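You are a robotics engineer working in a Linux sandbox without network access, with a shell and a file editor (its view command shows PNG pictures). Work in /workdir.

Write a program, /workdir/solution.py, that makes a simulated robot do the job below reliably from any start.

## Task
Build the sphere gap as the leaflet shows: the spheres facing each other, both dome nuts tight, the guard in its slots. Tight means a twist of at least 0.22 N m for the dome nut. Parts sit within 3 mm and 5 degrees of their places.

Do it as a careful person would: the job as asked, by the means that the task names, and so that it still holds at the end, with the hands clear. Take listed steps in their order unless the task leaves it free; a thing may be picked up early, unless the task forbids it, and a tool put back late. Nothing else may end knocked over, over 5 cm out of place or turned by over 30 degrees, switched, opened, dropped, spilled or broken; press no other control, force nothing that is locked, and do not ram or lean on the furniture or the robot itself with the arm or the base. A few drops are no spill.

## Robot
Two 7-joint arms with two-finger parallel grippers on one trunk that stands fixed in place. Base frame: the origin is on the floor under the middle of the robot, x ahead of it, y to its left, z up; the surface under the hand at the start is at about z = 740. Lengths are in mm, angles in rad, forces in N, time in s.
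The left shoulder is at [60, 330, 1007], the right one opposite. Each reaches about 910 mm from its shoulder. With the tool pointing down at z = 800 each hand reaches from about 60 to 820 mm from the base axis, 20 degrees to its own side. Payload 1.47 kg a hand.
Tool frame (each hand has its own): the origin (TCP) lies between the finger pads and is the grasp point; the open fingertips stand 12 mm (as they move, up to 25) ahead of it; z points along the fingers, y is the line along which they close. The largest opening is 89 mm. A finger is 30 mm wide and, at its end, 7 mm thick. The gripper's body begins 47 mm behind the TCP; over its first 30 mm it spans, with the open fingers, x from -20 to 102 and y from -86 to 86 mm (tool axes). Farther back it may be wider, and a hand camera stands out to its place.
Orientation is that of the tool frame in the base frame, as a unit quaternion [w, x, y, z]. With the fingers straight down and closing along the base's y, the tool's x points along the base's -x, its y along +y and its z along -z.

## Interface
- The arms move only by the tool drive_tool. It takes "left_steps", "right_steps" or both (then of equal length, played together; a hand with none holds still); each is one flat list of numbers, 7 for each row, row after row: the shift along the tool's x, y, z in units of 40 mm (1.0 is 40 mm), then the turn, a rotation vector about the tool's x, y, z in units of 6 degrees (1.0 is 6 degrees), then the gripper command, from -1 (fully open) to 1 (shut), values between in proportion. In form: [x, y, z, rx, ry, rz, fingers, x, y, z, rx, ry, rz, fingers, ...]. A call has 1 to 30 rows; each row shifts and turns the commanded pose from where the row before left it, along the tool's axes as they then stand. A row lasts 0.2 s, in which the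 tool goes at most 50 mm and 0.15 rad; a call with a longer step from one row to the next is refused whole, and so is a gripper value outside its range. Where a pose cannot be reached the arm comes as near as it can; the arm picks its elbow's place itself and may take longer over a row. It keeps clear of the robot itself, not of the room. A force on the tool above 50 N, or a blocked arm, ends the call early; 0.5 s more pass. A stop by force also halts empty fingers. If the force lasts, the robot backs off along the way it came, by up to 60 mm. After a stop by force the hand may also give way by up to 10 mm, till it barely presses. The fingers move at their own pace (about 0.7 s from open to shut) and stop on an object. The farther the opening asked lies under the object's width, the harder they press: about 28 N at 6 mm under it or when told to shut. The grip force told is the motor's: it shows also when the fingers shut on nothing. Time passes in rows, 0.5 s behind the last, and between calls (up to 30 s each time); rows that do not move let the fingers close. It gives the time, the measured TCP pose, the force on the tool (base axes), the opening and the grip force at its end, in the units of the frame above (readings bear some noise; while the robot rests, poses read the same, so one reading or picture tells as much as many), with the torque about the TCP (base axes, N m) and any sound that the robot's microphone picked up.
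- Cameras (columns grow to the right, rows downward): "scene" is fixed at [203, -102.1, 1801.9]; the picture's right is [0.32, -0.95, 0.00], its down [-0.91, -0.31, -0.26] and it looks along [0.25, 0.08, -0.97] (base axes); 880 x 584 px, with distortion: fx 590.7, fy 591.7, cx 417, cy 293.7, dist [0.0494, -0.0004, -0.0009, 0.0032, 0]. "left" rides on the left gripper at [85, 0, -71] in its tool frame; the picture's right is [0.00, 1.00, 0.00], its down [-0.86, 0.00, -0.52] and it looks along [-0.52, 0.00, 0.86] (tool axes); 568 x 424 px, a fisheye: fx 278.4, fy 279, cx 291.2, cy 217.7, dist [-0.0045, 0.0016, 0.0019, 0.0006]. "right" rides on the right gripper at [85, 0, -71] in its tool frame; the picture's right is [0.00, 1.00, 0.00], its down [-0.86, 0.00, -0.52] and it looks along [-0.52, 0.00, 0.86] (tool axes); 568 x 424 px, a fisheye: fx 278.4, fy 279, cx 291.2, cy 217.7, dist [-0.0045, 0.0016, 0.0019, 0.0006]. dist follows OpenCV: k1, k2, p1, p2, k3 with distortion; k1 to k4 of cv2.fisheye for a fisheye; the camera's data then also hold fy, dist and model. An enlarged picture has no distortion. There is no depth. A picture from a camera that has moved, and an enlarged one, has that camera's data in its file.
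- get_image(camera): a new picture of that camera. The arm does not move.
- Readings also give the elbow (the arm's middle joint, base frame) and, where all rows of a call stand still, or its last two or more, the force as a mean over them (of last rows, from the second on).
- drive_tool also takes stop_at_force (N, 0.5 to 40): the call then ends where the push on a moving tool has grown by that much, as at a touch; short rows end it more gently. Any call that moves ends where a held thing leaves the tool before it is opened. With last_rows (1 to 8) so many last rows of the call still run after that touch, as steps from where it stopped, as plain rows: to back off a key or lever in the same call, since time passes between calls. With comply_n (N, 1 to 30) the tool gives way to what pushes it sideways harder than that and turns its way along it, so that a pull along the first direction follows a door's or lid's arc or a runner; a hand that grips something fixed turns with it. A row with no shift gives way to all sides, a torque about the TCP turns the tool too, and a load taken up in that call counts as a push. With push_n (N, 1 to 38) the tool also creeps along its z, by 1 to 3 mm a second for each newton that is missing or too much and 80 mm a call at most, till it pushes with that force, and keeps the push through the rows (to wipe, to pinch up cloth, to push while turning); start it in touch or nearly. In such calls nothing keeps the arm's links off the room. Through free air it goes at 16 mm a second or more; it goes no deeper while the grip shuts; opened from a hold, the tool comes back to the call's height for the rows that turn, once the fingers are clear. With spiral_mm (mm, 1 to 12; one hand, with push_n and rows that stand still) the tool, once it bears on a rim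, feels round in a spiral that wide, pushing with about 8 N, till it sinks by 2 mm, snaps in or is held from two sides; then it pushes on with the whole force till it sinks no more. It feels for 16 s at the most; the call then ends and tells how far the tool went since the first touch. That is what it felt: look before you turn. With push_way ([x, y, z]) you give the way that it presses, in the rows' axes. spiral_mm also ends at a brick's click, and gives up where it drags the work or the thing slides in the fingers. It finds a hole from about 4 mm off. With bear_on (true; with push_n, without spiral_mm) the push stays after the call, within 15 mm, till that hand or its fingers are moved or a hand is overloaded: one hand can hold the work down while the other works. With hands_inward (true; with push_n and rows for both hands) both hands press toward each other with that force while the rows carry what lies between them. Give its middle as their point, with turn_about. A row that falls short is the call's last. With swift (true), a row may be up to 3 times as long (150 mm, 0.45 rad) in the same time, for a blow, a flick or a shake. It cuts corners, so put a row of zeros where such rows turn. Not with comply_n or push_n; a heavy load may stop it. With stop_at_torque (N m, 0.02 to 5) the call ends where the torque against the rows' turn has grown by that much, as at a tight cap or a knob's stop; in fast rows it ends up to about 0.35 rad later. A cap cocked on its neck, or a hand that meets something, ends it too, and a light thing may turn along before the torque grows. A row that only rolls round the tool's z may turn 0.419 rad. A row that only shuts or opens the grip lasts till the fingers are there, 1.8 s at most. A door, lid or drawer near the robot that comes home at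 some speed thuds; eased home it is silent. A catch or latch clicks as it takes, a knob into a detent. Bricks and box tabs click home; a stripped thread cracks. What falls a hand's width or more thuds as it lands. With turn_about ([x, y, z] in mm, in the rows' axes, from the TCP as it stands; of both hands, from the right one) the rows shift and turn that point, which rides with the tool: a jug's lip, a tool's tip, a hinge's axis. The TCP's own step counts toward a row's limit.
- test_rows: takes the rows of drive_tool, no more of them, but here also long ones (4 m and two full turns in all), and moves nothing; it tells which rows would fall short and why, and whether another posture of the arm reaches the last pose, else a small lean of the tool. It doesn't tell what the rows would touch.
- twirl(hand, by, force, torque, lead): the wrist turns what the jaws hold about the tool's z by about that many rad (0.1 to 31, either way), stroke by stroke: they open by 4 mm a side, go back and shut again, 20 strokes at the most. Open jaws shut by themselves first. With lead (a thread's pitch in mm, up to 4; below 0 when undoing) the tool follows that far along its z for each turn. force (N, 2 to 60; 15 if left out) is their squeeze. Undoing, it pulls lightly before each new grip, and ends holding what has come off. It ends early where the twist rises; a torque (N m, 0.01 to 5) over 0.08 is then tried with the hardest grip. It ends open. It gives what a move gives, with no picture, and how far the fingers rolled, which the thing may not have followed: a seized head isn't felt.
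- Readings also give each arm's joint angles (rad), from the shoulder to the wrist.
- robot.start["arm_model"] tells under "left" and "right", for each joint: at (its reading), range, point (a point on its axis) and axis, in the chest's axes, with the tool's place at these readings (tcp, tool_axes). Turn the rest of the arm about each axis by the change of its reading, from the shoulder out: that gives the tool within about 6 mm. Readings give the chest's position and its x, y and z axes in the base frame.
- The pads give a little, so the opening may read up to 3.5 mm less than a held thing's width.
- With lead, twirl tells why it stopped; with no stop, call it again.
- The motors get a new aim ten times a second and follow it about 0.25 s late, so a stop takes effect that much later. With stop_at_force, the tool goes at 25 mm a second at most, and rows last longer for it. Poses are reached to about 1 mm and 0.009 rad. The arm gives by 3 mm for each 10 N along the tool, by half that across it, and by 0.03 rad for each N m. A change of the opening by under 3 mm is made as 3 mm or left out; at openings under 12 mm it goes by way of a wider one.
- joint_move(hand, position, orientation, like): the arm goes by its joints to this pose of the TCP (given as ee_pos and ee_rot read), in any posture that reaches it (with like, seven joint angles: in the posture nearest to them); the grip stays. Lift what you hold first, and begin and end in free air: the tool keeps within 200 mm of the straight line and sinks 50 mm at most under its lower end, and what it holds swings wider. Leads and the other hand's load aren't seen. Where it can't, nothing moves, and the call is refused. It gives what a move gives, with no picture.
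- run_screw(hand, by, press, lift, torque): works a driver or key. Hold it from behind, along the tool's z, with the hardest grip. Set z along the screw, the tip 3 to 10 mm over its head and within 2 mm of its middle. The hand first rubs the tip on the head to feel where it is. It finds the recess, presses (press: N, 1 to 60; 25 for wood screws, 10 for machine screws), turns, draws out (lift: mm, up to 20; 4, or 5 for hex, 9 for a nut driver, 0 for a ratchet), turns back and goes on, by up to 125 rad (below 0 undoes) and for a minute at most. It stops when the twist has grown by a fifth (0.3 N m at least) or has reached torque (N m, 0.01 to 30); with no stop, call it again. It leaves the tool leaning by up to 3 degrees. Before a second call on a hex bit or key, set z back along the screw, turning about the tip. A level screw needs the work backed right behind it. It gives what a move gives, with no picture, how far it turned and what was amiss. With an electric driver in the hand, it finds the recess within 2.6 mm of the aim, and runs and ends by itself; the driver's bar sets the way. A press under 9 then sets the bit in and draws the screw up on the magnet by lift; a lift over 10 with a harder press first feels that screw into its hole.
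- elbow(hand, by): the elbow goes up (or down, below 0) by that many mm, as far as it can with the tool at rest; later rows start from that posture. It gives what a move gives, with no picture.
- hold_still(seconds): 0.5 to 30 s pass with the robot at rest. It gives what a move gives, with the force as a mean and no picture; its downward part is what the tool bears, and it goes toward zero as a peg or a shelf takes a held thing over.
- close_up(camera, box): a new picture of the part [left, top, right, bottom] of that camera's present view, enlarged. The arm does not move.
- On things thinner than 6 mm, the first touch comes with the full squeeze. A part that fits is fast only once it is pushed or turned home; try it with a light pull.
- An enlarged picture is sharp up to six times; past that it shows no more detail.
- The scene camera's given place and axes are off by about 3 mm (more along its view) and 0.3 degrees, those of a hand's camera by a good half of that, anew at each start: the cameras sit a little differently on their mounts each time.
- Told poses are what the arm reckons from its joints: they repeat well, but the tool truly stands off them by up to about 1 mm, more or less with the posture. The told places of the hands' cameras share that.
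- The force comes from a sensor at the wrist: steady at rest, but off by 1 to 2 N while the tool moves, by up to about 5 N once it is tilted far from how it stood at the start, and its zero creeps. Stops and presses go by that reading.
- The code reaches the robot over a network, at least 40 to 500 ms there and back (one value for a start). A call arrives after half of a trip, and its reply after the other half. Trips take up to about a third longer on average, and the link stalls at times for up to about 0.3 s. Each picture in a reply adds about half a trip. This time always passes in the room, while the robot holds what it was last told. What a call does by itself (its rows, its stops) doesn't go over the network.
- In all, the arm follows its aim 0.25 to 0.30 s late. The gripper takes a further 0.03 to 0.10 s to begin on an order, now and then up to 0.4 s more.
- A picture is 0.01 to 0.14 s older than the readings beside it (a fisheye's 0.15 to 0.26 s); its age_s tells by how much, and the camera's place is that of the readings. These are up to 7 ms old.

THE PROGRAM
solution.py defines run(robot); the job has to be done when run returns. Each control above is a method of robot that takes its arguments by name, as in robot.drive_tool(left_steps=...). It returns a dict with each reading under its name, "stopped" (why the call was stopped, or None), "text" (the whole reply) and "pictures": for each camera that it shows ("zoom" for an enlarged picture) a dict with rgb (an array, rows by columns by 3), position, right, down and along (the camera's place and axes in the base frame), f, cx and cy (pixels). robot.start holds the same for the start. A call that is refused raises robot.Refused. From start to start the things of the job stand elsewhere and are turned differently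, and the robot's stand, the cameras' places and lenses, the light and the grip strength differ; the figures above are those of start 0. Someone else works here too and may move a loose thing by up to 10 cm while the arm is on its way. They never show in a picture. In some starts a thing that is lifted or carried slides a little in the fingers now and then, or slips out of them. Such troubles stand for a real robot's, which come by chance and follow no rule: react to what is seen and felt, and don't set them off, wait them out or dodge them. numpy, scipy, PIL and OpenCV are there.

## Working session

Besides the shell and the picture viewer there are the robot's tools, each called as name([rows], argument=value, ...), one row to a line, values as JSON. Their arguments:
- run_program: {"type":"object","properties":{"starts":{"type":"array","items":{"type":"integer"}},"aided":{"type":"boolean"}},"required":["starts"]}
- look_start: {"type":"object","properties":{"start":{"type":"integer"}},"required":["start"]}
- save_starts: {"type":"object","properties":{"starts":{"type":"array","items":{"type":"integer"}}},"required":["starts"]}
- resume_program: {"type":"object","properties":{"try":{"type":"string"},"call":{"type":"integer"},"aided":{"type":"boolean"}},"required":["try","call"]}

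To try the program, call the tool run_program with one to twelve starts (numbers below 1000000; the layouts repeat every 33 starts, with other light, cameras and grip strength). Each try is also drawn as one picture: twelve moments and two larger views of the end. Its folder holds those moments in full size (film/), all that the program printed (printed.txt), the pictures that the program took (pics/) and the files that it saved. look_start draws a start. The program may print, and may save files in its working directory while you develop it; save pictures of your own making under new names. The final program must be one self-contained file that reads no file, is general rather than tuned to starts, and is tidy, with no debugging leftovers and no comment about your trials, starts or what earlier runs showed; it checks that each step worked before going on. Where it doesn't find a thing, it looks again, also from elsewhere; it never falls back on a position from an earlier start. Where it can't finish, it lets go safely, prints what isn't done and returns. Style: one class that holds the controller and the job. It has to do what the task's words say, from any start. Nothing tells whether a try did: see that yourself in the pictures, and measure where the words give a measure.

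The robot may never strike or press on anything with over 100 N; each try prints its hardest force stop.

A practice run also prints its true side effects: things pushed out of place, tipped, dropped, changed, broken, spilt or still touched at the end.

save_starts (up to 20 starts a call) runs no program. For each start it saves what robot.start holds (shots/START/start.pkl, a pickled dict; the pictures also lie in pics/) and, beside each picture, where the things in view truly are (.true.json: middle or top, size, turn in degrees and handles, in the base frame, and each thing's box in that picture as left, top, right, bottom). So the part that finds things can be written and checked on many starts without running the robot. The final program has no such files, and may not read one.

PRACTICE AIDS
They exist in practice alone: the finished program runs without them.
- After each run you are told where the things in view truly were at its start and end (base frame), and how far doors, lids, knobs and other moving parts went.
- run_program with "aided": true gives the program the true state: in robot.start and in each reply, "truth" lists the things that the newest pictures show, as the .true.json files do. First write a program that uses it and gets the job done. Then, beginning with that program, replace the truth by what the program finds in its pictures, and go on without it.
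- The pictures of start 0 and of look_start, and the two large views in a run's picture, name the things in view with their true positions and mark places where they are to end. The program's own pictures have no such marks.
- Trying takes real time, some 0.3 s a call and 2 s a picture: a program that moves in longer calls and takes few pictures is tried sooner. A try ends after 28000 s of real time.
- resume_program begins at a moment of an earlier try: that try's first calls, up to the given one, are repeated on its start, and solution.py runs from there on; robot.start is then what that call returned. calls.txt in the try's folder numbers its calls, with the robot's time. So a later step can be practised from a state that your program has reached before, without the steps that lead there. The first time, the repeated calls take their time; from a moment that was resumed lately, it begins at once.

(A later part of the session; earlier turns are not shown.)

```bash
cd /workdir && cut -c1-230 runs/026_start337/log.txt | grep -v "  roll" | head -220; cat runs/026_start337/printed.txt | tail -30
```

```text
  22   18   71 base [491.5  39.7 740. ] {'left': (array([ 1.3,  1. , -2.4]), [-0.03, 0.17, 0.05]), 'right': (array([0.1, 0.7, 0.7]), [0.04, -0.32, -0.13])}
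  24   25   83  unwound left [-0.  -0.7 -0.1  2.3 -0.1  1.5  1.9] [ 0.7 -0.8 -0.6  2.3 -0.4  1.6  2.3]
  24   25  104 survey base[491.5  39.7 756.6] t0 y90; leaflet[699.   36.  872.9] t30 y-87; holder[472.1 271.6 760. ] t0 y-90; guard[ 523.8 -261.3  823.8] t0 y-160; post[399.8 -23.  802. ] t0 y148; post[327.1 183.4 802. ] t0 y151; 
  24   25  152 PLAN PARK right electrode[443.2 180.6 757.3] t85 y23 -> [ 387.2 -180.4  756.2] cost 6.5 care 1.0 w24 open 44 depth 6 tilt 10/11 yaw -156/180
  27   59  161  confirm 1.3 ov002 d[-0.9 -0.4 -0.3] r[-0.2  0.2 -0.4] met 0.56 n9 fresh 0.67 
  30   63  168  confirm 0.6 ov003 d[-0.4 -0.  -0.2] r[ 0.   0.2 -0.2] met 0.67 n2 fresh 0.65 
  34   68  175  pick True width 24.0 [-0.1, -0.5, 1.1] 
  38   75  197 TROUBLE in sight_load the electrode is not to be made out in the fingers ov004 d[5.  0.8 1.1] r[ 0.   6.  -0.3] met 0.16 n1
  39   76  199 STOP drive_tool stopped in row 1 (right hand): the held thing left the tool; the commanded pose is now the measured one
  39   76  199 TROUBLE in carry_to the right hand was stopped: stopped in row 1 (right hand): the held thing left the tool; the commanded pose is now the measured one ov005 d[5.  0.8 1.1] r[ 0.   6.  -0.3] met 0.16 n1
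  66  124  284  unwound right [ 2.2  0.9 -2.5  2.3  0.5  1.7  1.5] [ 0.8 -0.8 -0.4  2.3 -0.3  1.6  2.4]
  66  124  300 survey base[491.5  39.7 756.6] t0 y90; leaflet[698.8  36.4 873.5] t30 y-87; holder[471.9 271.7 760. ] t0 y-90; guard[ 523.7 -261.1  823.8] t0 y20; post[400.2 -23.1 802. ] t0 y-33; post[326.9 183.6 802. ] t0 y152; el
  66  124  324 PLAN PARK right nut[573.4  67.6 751.9] t0 y-0 -> [ 471.6 -160.4  740. ] cost 5.2 care 1.0 w33 open 53 depth 4 tilt 0/0 yaw -15/-15
  70  152  341  confirm 1.0 ov007 d[-0.7 -0.6 -0.1] r[-0.  -0.   0.2] met 0.59 n9 fresh 0.52 
  73  157  347  confirm 1.3 ov008 d[-1.1 -0.4 -0. ] r[-0.  -0.  -0.2] met 0.53 n2 fresh 0.57 
  77  162  354  pick True width 33.5 [0.0, -0.2, -0.4] 
  81  166  366  sight 1.7 ov009 d[ 6.3 -2.1  1. ] r[-0.  -0.1 -0. ] met 0.41 n2 w 33.5  
  82  170  371 TROUBLE in lower the right hand was stopped: stopped in row 11 (right hand): the force on the tool changed by as much as was asked; the commanded pose now lies on the row's line, as far along as the tool got ov010 d
  90  186  392  unwound right [ 0.2 -0.7 -0.1  2.3 -0.   1.5  2.1] [ 0.8 -0.8 -0.4  2.3 -0.3  1.6  2.4]
 108  210  456 survey base[491.5  39.7 756.6] t0 y90; leaflet[698.8  36.  873.6] t29 y-87; holder[471.8 271.4 760. ] t0 y-90; guard[ 524.1 -261.3  823.8] t0 y20; post[400.1 -23.2 802. ] t0 y-32; post[327.2 183.  802. ] t0 y152; el
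 108  210  482 PLAN seat right post[400.1 -23.2 802. ] t0 y-32 -> [491.5 -35.3 756. ] cost 0.3 care 1.0 w24 open 44 depth 8 tilt 0/0 yaw -32/-90
 112  239  498  confirm 0.6 ov012 d[ 0.4 -0.3 -0. ] r[ 0.1 -0.   0.3] met 0.54 n9 fresh 0.62 
 115  243  505  confirm 0.3 ov013 d[ 0.1 -0.1  0. ] r[0.1 0.1 0.4] met 0.62 n2 fresh 0.54 
 119  247  509  pick True width 24.0 [0.3, -0.5, 0.4] 
 123  251  525  sight 2.2 ov014 d[ 1.4 -0.4 -2.6] r[-3.5 -0.1 -0. ] met 0.47 n2 w 24.0  
 129  256  537  sight 1.4 ov015 d[-0.4  1.  -1.8] r[-2.6 -0.1  0.1] met 0.50 n2 w 24.0  
 133  262  551  lower 15.9 [-0.3, -0.5, -2.4] stopped in row 9 (
 139  265  562  sight 0.4 ov016 d[ 0.1 -0.1 -2.4] r[-2.7 -0.2  0.1] met 0.51 n2 w 24.0  
 143  273  574  lower 0.2 [-0.1, -1.9, -2.6] stopped in row 19 
 147  276  583  seated post#[491.5 -35.5 818.2] t0 y-90 ov017 d[-0.  0. -0.] r[ 0.2 -0.2  0.2] met 0.63 n2 
 150  289  599  unwound right [ 2.2 -1.7 -0.5  2.1 -0.9  2.5 -2.8] [ 0.8 -0.8 -0.4  2.3 -0.3  1.6  2.4]
 152  289  604  glance g0.55 p0.52 e0.53 e0.56 n0.59 n0.52
 152  289  612 PLAN seat left post[327.2 183.  802. ] t0 y152 -> [491.4 114.7 756. ] cost 0.6 care 1.0 w24 open 44 depth 8 tilt 0/0 yaw 152/90
 155  299  621  confirm 1.4 ov018 d[-0.3 -0.9 -0. ] r[-0.1 -0.3 -0.9] met 0.52 n9 fresh 0.59 
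 158  303  629  confirm 0.5 ov019 d[-0.1 -0.3 -0. ] r[-0.1 -0.2 -0.3] met 0.57 n2 fresh 0.51 
 162  307  636  pick True width 24.0 [0.5, 0.0, 0.0] 
 166  311  646  sight 2.7 ov020 d[ 1.1  1.2 -1.1] r[ 3.6 -1.1 -0.1] met 0.47 n2 w 24.0  
 172  316  655  sight 0.6 ov021 d[ 0.3  0.2 -2.8] r[ 2.2 -0.1 -0.1] met 0.49 n2 w 24.0  
 176  324  664  lower 0.3 [0.3, 0.4, -2.2] stopped in row 19 
 180  327  672  seated post#[491.4 115.  818.2] t0 y90 ov022 d[-0.2 -0.2 -0. ] r[-0.  -0.3  0. ] met 0.65 n2 
 183  340  687  unwound left [ 2.3 -1.8 -0.3  2.1 -0.9  2.7 -2.8] [ 0.7 -0.8 -0.5  2.3 -0.4  1.6  2.3]
 185  340  692  glance g0.55 e0.53 e0.54 n0.59 n0.54
 185  340  699 PLAN seat left electrode[348.3  54.8 756.7] t86 y-10 -> [491.2 114.9 867.2] cost 2.2 care 1.0 w24 open 44 depth 9 tilt 4/1 yaw -10/-90
 189  355  712  confirm 0.9 ov023 d[ 0.6  0.1 -0.2] r[0.2 0.2 0.1] met 0.54 n9 fresh 0.55 
 192  359  718  confirm 0.9 ov024 d[0.4 0.2 0.3] r[ 0.2 -0.4  0. ] met 0.58 n2 fresh 0.59 
 196  363  723  pick True width 24.0 [0.1, 0.7, 2.0] 
 201  376  746  sight 2.9 ov025 d[-1.7 -1.4  0.8] r[-1.5  0.  -0.1] met 0.35 n2 w 23.5  
 207  380  756  sight 1.0 ov026 d[-1.3 -1.7 -2. ] r[-2.4  0.  -0.7] met 0.36 n2 w 23.5  
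 211  388  769  lower -0.9 [0.3, 0.3, 0.3] stopped in row 19 
 215  391  776  seated electrode#[491.3 109.8 867. ] t90 y-90 ov027 d[-0.5 -0.4  0.5] r[0.3 0.1 0.1] met 0.67 n2 
 219  395  783  glance g0.55 e0.56 n0.54 n0.56
 219  395  789 PLAN seat right electrode[ 325.7 -174.5  756.3] t85 y-2 -> [491.3 -35.4 867.2] cost 2.5 care 1.0 w24 open 44 depth 6 tilt 5/1 yaw -2/90
 223  409  806  confirm 1.8 ov028 d[1.3 0.5 0.7] r[ 0.3  0.3 -0.1] met 0.54 n9 fresh 0.62 
 226  413  813  confirm 0.4 ov029 d[-0.4  0.  -0. ] r[-0.1  0.   0. ] met 0.64 n2 fresh 0.61 
 230  417  818  pick True width 24.0 [-0.1, 0.0, -0.6] 
 235  429  844  sight 1.9 ov030 d[-0.   0.2  2.1] r[-2.  -0.   0.8] met 0.46 n2 w 24.0  
 241  433  853  sight 0.6 ov031 d[-1.   3.1  1.3] r[-1.5  0.   0.6] met 0.43 n2 w 23.5  
 245  441  865  lower 0.1 [-0.1, -0.7, -0.1] stopped in row 19 
 249  444  874  seated electrode#[491.  -31.1 867.2] t90 y91 ov032 d[-0.3  0.1  0. ] r[0.  0.  0.1] met 0.69 n2 
 253  462  892  unwound right [ 2.5 -1.8 -0.4  2.1 -0.9  2.7 -2.6] [ 0.8 -0.8 -0.4  2.3 -0.3  1.6  2.4]
 255  462  896  glance g0.56 n0.60 n0.57
 255  462  903 PLAN seat right nut[ 473.2 -160.3  758.6] t0 y-90 -> [491.3 -35.4 876.2] cost 0.5 care 1.0 w33 open 53 depth 7 tilt 0/0 yaw -75/-78
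 258  474  911  confirm 36.9 ov033 d[ 0.8 -1.4 -3.7] r[ 3.2 -0.6  1.2] met 0.56 n9 fresh 0.50 
 258  474  911  pick False width 53.7 [0.0, -0.5, -0.2] 
 262  482  924  glance g0.56 n0.57 n0.55
 262  482  931 PLAN seat right nut[322.6 -75.6 751.9] t0 y125 -> [491.3 -35.4 876.2] cost 1.1 care 1.0 w33 open 53 depth 7 tilt 0/0 yaw 75/72
 265  489  938  confirm 0.4 ov034 d[-0.2 -0.3 -0.1] r[0.  0.  0.1] met 0.57 n9 fresh 0.51 
 268  494  944  confirm 0.5 ov035 d[-0.3  0.4  0. ] r[ 0.   0.  -0.2] met 0.58 n2 fresh 0.59 
 272  498  948  pick True width 33.5 [-0.2, -0.5, 0.3] 
 276  503  961  sight 0.3 ov036 d[-1.9  0.2 -0.6] r[ 0. -0.  0.] met 0.51 n2 w 33.5  
 282  507  970  sight 1.0 ov037 d[-1.2  0.9  1. ] r[ 0. -0.  0.] met 0.51 n2 w 33.5  
 286  513  980  lower 0.5 [0.2, -0.5, -0.5] stopped in row 11 
 290  516  988  seated nut#[491.3 -35.6 888.5] t0 y122 ov038 d[-0.3 -1.  -0. ] r[ 0. -0. -0.] met 0.71 n2 
 294  521  996  glance g0.56 n0.56
 354  632 1178  tightened True
 356  632 1183  glance g0.55 n0.55
 356  632 1211 PLAN PARK right guard[ 524.1 -261.3  823.8] t0 y20 -> [371.4 139.6 740. ] cost 5.6 care 1.0 w68 open 88 depth 12 tilt 0/0 yaw -160/180
 359  653 1219  confirm 0.6 ov039 d[-0.4  0.3 -0. ] r[ 0.   0.1 -0.2] met 0.49 n9 fresh 0.46 
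 362  657 1226  confirm 0.9 ov040 d[-0.7  0.  -0. ] r[ 0.1 -0.2 -0.2] met 0.51 n2 fresh 0.54 
 366  663 1232  pick True width 68.0 [0.7, -0.2, -0.2] 
 370  671 1251  sight 2.2 ov041 d[ 0.5  0.7 -0.3] r[ 0.8 -1.   0.4] met 0.38 n2 w 68.0  
 375  684 1272  lower 0.1 [0.5, -0.5, -0.6] stopped in row 10 
 380  688 1283  confirm 0.5 ov042 d[0.2 0.1 0.1] r[ 0.1 -0.1 -0.3] met 0.57 n3 fresh 0.54 
 384  693 1293  glance g0.46 n0.57
 384  693 1301 PLAN PARK right nut[ 474.7 -155.8  754.5] t105 y75 -> [ 460.7 -196.4  761.1] cost 9.3 care 1.0 w33 open 53 depth 6 tilt 30/55 yaw -106/160
 387  705 1310  confirm 1.3 ov043 d[-0.3 -0.7 -0.7] r[-0.8  0.3 -0.9] met 0.70 n2 fresh 0.51 
 390  710 1317  confirm 0.3 ov044 d[-0.1  0.1  0.2] r[0.3 0.2 0.3] met 0.62 n3 fresh 0.57 
 394  714 1322  pick True width 33.2 [0.5, 0.1, -0.3] 
 398  719 1339  sight 0.5 ov045 d[1.7 0.2 3.4] r[-0.1 -0.2  0. ] met 0.59 n2 w 33.2  
 402  726 1349  lower -5.5 [0.4, 0.6, -0.6] stopped in row 12 
 407  729 1359 TROUBLE in confirm the nut is not where it was ov046 d[-0.   0.3 -0. ] r[-0.1 -0.   0. ] met 0.21 n1
 413  748 1377  unwound right [ 2.5 -1.8 -0.4  2.1 -0.9  2.7 -2.6] [ 0.8 -0.8 -0.4  2.3 -0.3  1.6  2.4]
 432  775 1412  unwound left [ 1.4 -1.3 -0.7  2.2 -0.8  2.   2.8] [ 0.7 -0.8 -0.5  2.3 -0.4  1.6  2.3]
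 432  775 1421 survey base[491.5  39.7 756.6] t0 y90; post#[491.5 -35.5 818.2] t0 y-90; post#[491.4 115.  818.2] t0 y90; electrode#[491.3 109.8 867. ] t90 y-90; electrode#[491.  -31.1 867.2] t90 y91; nut#[490.6 -35.1 888.5] t0 y12
 432  775 1431 PLAN seat right nut[ 494.3 -207.9  751.9] t0 y-135 -> [491.2 114.9 876.2] cost 1.5 care 1.0 w33 open 53 depth 7 tilt 0/0 yaw 75/80
 435  790 1437  confirm 42.3 ov048 d[-1.  -2.6  2.1] r[-1.   0.4  1.5] met 0.48 n9 fresh 0.40 
 435  790 1437  pick False width 53.7 [0.1, -0.2, -0.2] 
 439  794 1444  glance g0.45 n0.58
 439  794 1451 PLAN PARK right nut[ 494.5 -204.5  754.7] t124 y75 -> [ 502.7 -204.4  761.1] cost 7.3 care 1.0 w33 open 53 depth 6 tilt 11/55 yaw -106/-20
 442  805 1458  confirm 25.7 ov049 d[-0.1  1.2  1.8] r[3.6 0.3 0.8] met 0.58 n2 fresh 0.52 
 442  805 1458  pick False width 53.7 [0.3, -0.1, -0.1] 
 445  819 1469  unwound right [ 2.2 -1.6 -0.5  2.1 -0.9  2.4 -2.8] [ 0.8 -0.8 -0.4  2.3 -0.3  1.6  2.4]
 447  819 1473  glance g0.46 n0.54
 447  819 1479 PLAN PARK right nut[ 493.8 -208.1  751.4] t173 y77 -> [ 480.7 -196.3  761.2] cost 11.8 care 1.0 w33 open 53 depth 6 tilt 24/70 yaw -126/160
 450  830 1487  confirm 0.6 ov050 d[-0.2 -0.  -0.2] r[-0.9  0.7  0.8] met 0.59 n3 fresh 0.44 
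 453  834 1492  confirm 1.2 ov051 d[-0.1 -0.5  0.1] r[-3.1  0.  -0.7] met 0.59 n3 fresh 0.47 
 457  839 1496  pick True width 34.0 [0.8, -0.6, -0.3] 
 461  846 1510  sight 0.5 ov052 d[ 3.2 -1.7  0.7] r[ 0.2  0.6 -0. ] met 0.56 n2 w 34.0  
 465  854 1520  lower -5.1 [0.2, 0.2, -0.3] stopped in row 12 
 470  857 1528 TROUBLE in confirm the nut is not where it was ov053 d[-0.3 -0.4 -0.3] r[0. 0. 0.] met 0.19 n1
 475  872 1538  unwound right [ 1.8 -0.7 -1.   2.   2.6 -1.6 -0.2] [ 0.8 -0.8 -0.4  2.3 -0.3  1.6  2.4]
 493  896 1581 survey base[491.5  39.7 756.6] t0 y90; post#[491.5 -35.5 818.2] t0 y-90; post#[491.4 115.  818.2] t0 y90; electrode#[491.3 109.8 867. ] t90 y-90; electrode#[491.  -31.1 867.2] t90 y91; nut#[490.6 -35.1 888.5] t0 y12
 493  896 1592 PLAN seat right nut[ 525.5 -211.8  760.6] t0 y-165 -> [491.2 114.9 876.2] cost 0.9 care 1.0 w33 open 53 depth 7 tilt 0/0 yaw 60/80
 496  912 1598  confirm 37.1 ov055 d[ 0.5  0.  -0.3] r[ 0.2 -0.6  0.5] met 0.50 n9 fresh 0.59 
 496  912 1598  pick False width 53.7 [0.5, -0.7, -0.1] 
 500  918 1605  glance g0.46 n0.58
 500  918 1613 PLAN PARK right nut[ 523.8 -211.   751.1] t176 y-109 -> [ 520.  -200.3  761.1] cost 12.6 care 1.0 w33 open 53 depth 6 tilt 30/70 yaw 148/-180
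 503  927 1619  confirm 20.3 ov056 d[-0.9 -0.4 -0.1] r[-1.  -0.9 -6.4] met 0.45 n2 fresh 0.37 
 503  927 1619  pick False width 53.7 [0.7, -1.2, -0.5] 
 507  934 1627  glance g0.46 n0.42
 507  934 1632 PLAN PARK right nut[ 525.5 -212.4  750.4] t123 y-26 -> [ 520.  -200.3  761.2] cost 7.4 care 1.0 w33 open 53 depth 6 tilt 12/55 yaw 154/180
 510  943 1639  confirm 18.4 ov057 d[0.5 1.  1.1] r[ 7.  -1.4  1.9] met 0.59 n3 fresh 0.50 
 510  943 1639  pick False width 53.7 [0.6, 0.2, -0.3] 
 514  949 1647  glance g0.46 n0.56
 514  949 1652 PLAN PARK right nut[ 523.9 -209.9  749.1] t172 y65 -> [ 520.  -200.3  761.2] cost 11.8 care 1.0 w33 open 53 depth 6 tilt 22/70 yaw -122/180
 517  959 1659  confirm 1.3 ov058 d[ 0.1 -0.5  0.7] r[-0.6 -1.2 -0.5] met 0.55 n3 fresh 0.35 
 520  963 1664  confirm 2.0 ov059 d[ 0.4 -0.3  1.3] r[-0.3  1.7  0.7] met 0.49 n3 fresh 0.36 
 524  968 1668  pick True width 33.5 [0.2, -0.7, -0.5] 
 528  974 1682  sight 4.7 ov060 d[3. 0. 1.] r[-0.  -0.4  0. ] met 0.53 n2 w 33.5  
 532  980 1689  lower -6.6 [0.2, 1.0, -1.4] None
 537  983 1697  confirm 51.4 ov061 d[ 1.5 -0.  -3.8] r[-0.3 -2.4  1.6] met 0.55 n3 fresh 0.43 
 541  990 1705  glance g0.46 n0.55
 541  990 1745 TROUBLE in next_plan no nut can be brought to its seat None d[1.3 0.5 1.1] r[-0.   0.1  0. ] met 0.55 n2
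 565 1058 1793  unwound right [ 2.5 -1.8 -0.3  2.1 -0.9  2.7 -2.6] [ 0.8 -0.8 -0.4  2.3 -0.3  1.6  2.4]
 565 1058 1802 survey base[491.5  39.7 756.6] t0 y90; post#[491.5 -35.5 818.2] t0 y-90; post#[491.4 115.  818.2] t0 y90; electrode#[491.3 109.8 867. ] t90 y-90; electrode#[491.  -31.1 867.2] t90 y91; nut#[490.6 -35.1 888.5] t0 y12
 565 1058 1813 PLAN seat right nut[ 547.4 -201.3  760.1] t0 y-90 -> [491.2 114.9 876.2] cost 0.9 care 1.0 w33 open 53 depth 7 tilt 0/0 yaw 90/95
 568 1073 1818  confirm 37.4 ov063 d[ 0.5 -0.2  0.3] r[-0.4 -0.7  0.5] met 0.53 n9 fresh 0.51 
 568 1073 1818  pick False width 53.7 [0.4, -0.3, -0.1] 
 572 1077 1825  glance g0.50 n0.58
 572 1077 1856 PLAN PARK right nut[ 546.5 -201.3  752.5] t176 y-66 -> [ 520.7 -196.3  761.2] cost 11.5 care 0.4 w33 open 53 depth 6 tilt 28/70 yaw 171/160
 575 1101 1862  confirm 1.7 ov064 d[-0.4  0.5 -1.1] r[ 1.5  0.1 -0. ] met 0.66 n2 fresh 0.47 
 578 1105 1868  confirm 0.8 ov065 d[ 0.1 -0.2  0.1] r[ 1.4 -0.6  0.3] met 0.54 n3 fresh 0.55 
 582 1110 1872  pick True width 33.5 [0.5, -0.9, -0.6] 
 582 1110 1872 TROUBLE in carry_to there is no way for the nut ov066 d[-0.2 -0.5  0. ] r[ 0.  -0.1  0. ] met 0.55 n1
 608 1147 1916  unwound left [ 1.5 -1.3 -0.7  2.2 -0.8  2.   2.8] [ 0.7 -0.8 -0.6  2.3 -0.4  1.6  2.3]
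 610 1147 1933 survey base[491.5  39.7 756.6] t0 y90; post#[491.5 -35.5 818.2] t0 y-90; post#[491.4 115.  818.2] t0 y90; electrode#[491.3 109.8 867. ] t90 y-90; electrode#[491.  -31.1 867.2] t90 y91; nut#[490.6 -35.1 888.5] t0 y12
 610 1147 1939 PLAN PARK right nut[ 547.7 -201.5  750.7] t177 y-78 -> [ 520.  -200.3  761.2] cost 12.4 care 1.0 w33 open 53 depth 6 tilt 28/70 yaw 148/180
 613 1164 1944  confirm 1.7 ov068 d[-1.2 -0.3  1. ] r[ 0.6  0.7 -0.5] met 0.66 n3 fresh 0.47 
 616 1168 1949  confirm 0.4 ov069 d[-0.  -0.1  0.2] r[ 0.2 -0.6 -0.1] met 0.58 n3 fresh 0.49 
 620 1173 1953  pick True width 34.0 [0.6, -0.8, 0.3] 
 622 1178 1961 STOP drive_tool stopped in row 18 (right hand): the held thing left the tool; the commanded pose is now the measured one
 622 1178 1961 TROUBLE in carry_to the right hand was stopped: stopped in row 18 (right hand): the held thing left the tool; the commanded pose is now the measured one ov070 d[-0.1 -0.1  0.1] r[ 0.1 -0.1  0. ] met 0.49 n1
 648 1230 2013  unwound right [ 2.5 -1.8 -0.4  2.1 -0.9  2.7 -2.6] [ 0.8 -0.8 -0.4  2.3 -0.3  1.6  2.4]
 648 1230 2022 survey base[491.5  39.7 756.6] t0 y90; post#[491.5 -35.5 818.2] t0 y-90; post#[491.4 115.  818.2] t0 y90; electrode#[491.3 109.8 867. ] t90 y-90; electrode#[491.  -31.1 867.2] t90 y91; nut#[490.6 -35.1 888.5] t0 y12
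 648 1230 2031 PLAN seat right nut[ 557.8 -187.5  751.9] t0 y-120 -> [491.2 114.9 876.2] cost 1.4 care 1.0 w33 open 53 depth 7 tilt 0/0 yaw 90/95
 651 1245 2037  confirm 40.1 ov072 d[ 0.7 -0.1 -0.8] r[-2.1 -2.   0.1] met 0.52 n9 fresh 0.47 
 651 1245 2037  pick False width 53.7 [0.5, -0.2, 0.4] 
 655 1250 2043  glance g0.49 n0.55
 655 1250 2048 PLAN PARK right nut[ 558.9 -188.1  752.7] t142 y-50 -> [ 520.7 -196.3  761.2] cost 7.3 care 1.0 w33 open 53 depth 6 tilt 7/55 yaw 131/160
 658 1258 2054  confirm 2.1 ov073 d[-0.5 -1.   1.5] r[-0.2  0.1 -1.5] met 0.66 n2 fresh 0.45 
 661 1262 2059  confirm 1.8 ov074 d[-0.2  0.8 -1. ] r[2.1 1.2 1.2] met 0.62 n3 fresh 0.60 
 665 1268 2063  pick True width 33.5 [0.1, -0.6, 2.8] 
 669 1272 2073  sight 0.3 ov075 d[ 1.4 -0.1  2.9] r[-0.1 -0.3 -0. ] met 0.57 n2 w 33.5  
 673 1282 2085  lower -5.4 [0.3, 0.6, 1.7] None
 678 1286 2093 TROUBLE in confirm the nut is not where it was ov076 d[-0.3  0.2 -0.2] r[-0. -0.  0.] met 0.10 n1
 683 1297 2102  unwound right [ 2.4  0.8 -2.6  2.3  0.4  1.6  1.7] [ 0.8 -0.8 -0.4  2.3 -0.3  1.6  2.4]
 701 1322 2141 survey base[491.5  39.7 756.6] t0 y90; post#[491.5 -35.5 818.2] t0 y-90; post#[491.4 115.  818.2] t0 y90; electrode#[491.3 109.8 867. ] t90 y-90; electrode#[491.  -31.1 867.2] t90 y91; nut#[490.6 -35.1 888.5] t0 y12
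 701 1322 2152 PLAN seat right nut[ 563.7 -221.9  751.9] t0 y-100 -> [491.2 114.9 876.2] cost 1.6 care 1.0 w33 open 53 depth 7 tilt 0/0 yaw 45/80
 704 1337 2157  confirm 40.2 ov078 d[ 0.4 -2.1  4.3] r[-0.8 -3.  -7.3] met 0.53 n9 fresh 0.51 
 704 1337 2157  pick False width 53.7 [0.3, 0.1, 0.1] 
 708 1341 2164  glance g0.46 n0.47
 708 1341 2169 PLAN PARK right nut[ 562.3 -216.6  751.9] t144 y130 -> [ 520.  -200.3  761.2] cost 7.5 care 1.0 w33 open 53 depth 6 tilt 9/55 yaw -52/180
 712 1354 2178  confirm 4.1 ov079 d[-1.5 -1.4  3.2] r[-0.4  0.2  2.3] met 0.68 n2 fresh 0.49 
 715 1358 2183  confirm 0.3 ov080 d[ 0.2  0.1 -0.2] r[-0.1 -0.1 -0.3] met 0.59 n3 fresh 0.53 
 719 1363 2187  pick True width 34.0 [0.9, -0.5, 0.6] 
 723 1370 2202  sight 0.8 ov081 d[ 2.  -0.3  3.3] r[-0.  -0.3  0. ] met 0.63 n2 w 34.0  
 727 1380 2215  lower -4.2 [0.4, 0.6, 0.9] stopped in row 12 
 732 1382 2222 TROUBLE in confirm the nut is not where it was ov082 d[ 0.2 -0.   0.1] r[ 0.  0. -0.] met 0.13 n1
 738 1402 2237  unwound right [ 2.2 -1.6 -0.5  2.1 -0.9  2.4 -2.8] [ 0.8 -0.8 -0.4  2.3 -0.3  1.6  2.4]
 757 1428 2271  unwound left [ 1.4 -1.3 -0.7  2.2 -0.8  2.   2.8] [ 0.7 -0.8 -0.5  2.3 -0.4  1.6  2.3]
 757 1428 2280 survey base[491.5  39.7 756.6] t0 y90; post#[491.5 -35.5 818.2] t0 y-90; post#[491.4 115.  818.2] t0 y90; electrode#[491.3 109.8 867. ] t90 y-90; electrode#[491.  -31.1 867.2] t90 y91; nut#[490.6 -35.1 888.5] t0 y12
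 757 1428 2290 PLAN seat right nut[ 566.1 -202.1  760.3] t0 y-140 -> [491.2 114.9 876.2] cost 0.9 care 1.0 w33 open 53 depth 7 tilt 0/0 yaw 75/80
 760 1444 2296  confirm 1.4 ov084 d[-1.2  0.3  0.2] r[-0.   0.   0.3] met 0.49 n9 fresh 0.44 
 763 1449 2301  confirm 2.4 ov085 d[-0.3  1.2 -2.1] r[ 0. -0.  0.] met 0.58 n2 fresh 0.40 
 767 1454 2305  pick True width 33.5 [0.5, -0.8, 0.3] 
 771 1460 2318  sight 3.0 ov086 d[-0.5  0.   0.5] r[0. 0. 0.] met 0.42 n2 w 33.2  
 777 1465 2327  sight 2.9 ov087 d[0.4 0.4 0.5] r[-0. -0. -0.] met 0.46 n2 w 33.2  
 781 1471 2336  lower -2.2 [0.8, -0.4, -0.5] stopped in row 10 
 785 1474 2341  seated nut#[489.7 116.1 886. ] t1 y-135 ov088 d[-0.   1.6  0. ] r[-0.   0.  -0.1] met 0.40 n2 
 789 1478 2348  glance g0.46
 850 1628 2529 TROUBLE in tighten the nut does not come tight ov089 d[ 1.3 -1.9  3. ] r[ 0.  0. -0.] met 0.45 n2
 854 1638 2538  unwound left [ 0.2 -0.7 -0.2  2.3 -0.1  1.5  2. ] [ 0.7 -0.8 -0.5  2.3 -0.4  1.6  2.3]
 876 1679 2582  unwound right [ 2.5 -1.8 -0.4  2.1 -0.9  2.7 -2.6] [ 0.8 -0.8 -0.4  2.3 -0.3  1.6  2.4]
 876 1679 2591 survey base[491.5  39.7 756.6] t0 y90; post#[491.5 -35.5 818.2] t0 y-90; post#[491.4 115.  818.2] t0 y90; electrode#[491.3 109.8 867. ] t90 y-90; electrode#[491.  -31.1 867.2] t90 y91; nut#[490.6 -35.1 888.5] t0 y12
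 937 1836 2790 TROUBLE in tighten the nut does not come tight ov091 d[1.4 0.1 0.9] r[-0. -0.  0.] met 0.47 n2
 960 1869 2838 survey base[491.5  39.7 756.6] t0 y90; post#[491.5 -35.5 818.2] t0 y-90; post#[491.4 115.  818.2] t0 y90; electrode#[491.3 109.8 867. ] t90 y-90; electrode#[491.  -31.1 867.2] t90 y91; nut#[490.6 -35.1 888.5] t0 y12
1021 2025 3041 TROUBLE in tighten the nut does not come tight ov093 d[ 0.1 -0.7  0.4] r[-0.  0.  0.] met 0.48 n2
1044 2061 3088 survey base[491.5  39.7 756.6] t0 y90; post#[491.5 -35.5 818.2] t0 y-90; post#[491.4 115.  818.2] t0 y90; electrode#[491.3 109.8 867. ] t90 y-90; electrode#[491.  -31.1 867.2] t90 y91; nut#[490.6 -35.1 888.5] t0 y12
1104 2216 3285 TROUBLE in tighten the nut does not come tight ov095 d[-0.3  0.4  0.3] r[-0. -0. -0.] met 0.46 n2
1127 2250 3327 survey base[491.5  39.7 756.6] t0 y90; post#[491.5 -35.5 818.2] t0 y-90; post#[491.4 115.  818.2] t0 y90; electrode#[491.3 109.8 867. ] t90 y-90; electrode#[491.  -31.1 867.2] t90 y91; nut#[490.6 -35.1 888.5] t0 y12
1188 2406 3546 TROUBLE in tighten the nut does not come tight ov097 d[-0.3 -2.  -0.3] r[-0. -0. -0.] met 0.43 n2
1197 2421 3558 END
Trouble: the electrode is not to be made out in the fingers.
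Trouble: the right hand was stopped: stopped in row 11 (right hand): the force on the tool changed by as much as was asked; the commanded pose now lies on the row's line, as far along as the tool got.
Trouble: the nut is not where it was.
Trouble: the nut is not where it was.
Trouble: no nut can be brought to its seat.
Trouble: there is no way for the nut.
Trouble: the right hand was stopped: stopped in row 18 (right hand): the held thing left the tool; the commanded pose is now the measured one.
Trouble: the nut is not where it was.
Trouble: the nut is not where it was.
Trouble: the nut does not come tight.
Trouble: the nut does not come tight.
Trouble: the nut does not come tight.
Trouble: the nut does not come tight.
Trouble: the nut does not come tight.
Not finished: the step 'tighten' and those after it are not done.
```

```bash
cd /workdir && cat dev/ov.py; python3 dev/ov.py 026_start337 9,10,33,43,44,45,46,48 && cp pics/a.png pics/a1.png; python3 dev/ov.py 026_start337 49,50,52,53,55,56,57,58 && cp pics/a.png pics/a2.png; python3 dev/ov.py 026_start337 75,76,81,82,84,85,86,87,88,89 && cp pics/a.png pics/a3.png
```

```text
import sys,glob,cv2,numpy as np
run=sorted(glob.glob('/workdir/runs/*'+sys.argv[1]+'*'))[-1]; ims=[cv2.imread(glob.glob(f'{run}/ov{int(n):03d}_*')[0]) for n in sys.argv[2].split(',')]
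W=int(sys.argv[3]) if len(sys.argv)>3 else 1700
rows=[[]]
for n,i in zip(sys.argv[2].split(','),ims):
    cv2.putText(i,n,(4,20),0,0.7,(0,255,255),2)
    if sum(j.shape[1] for j in rows[-1])+i.shape[1]>W and rows[-1]: rows.append([])
    rows[-1].append(i)
W=max(sum(j.shape[1] for j in r) for r in rows); out=[]
for r in rows:
    S=np.zeros((max(j.shape[0] for j in r),W,3),np.uint8); x=0
    for j in r: S[:j.shape[0],x:x+j.shape[1]]=j; x+=j.shape[1]
    out.append(S)
cv2.imwrite('/workdir/pics/a.png',np.vstack(out))
```

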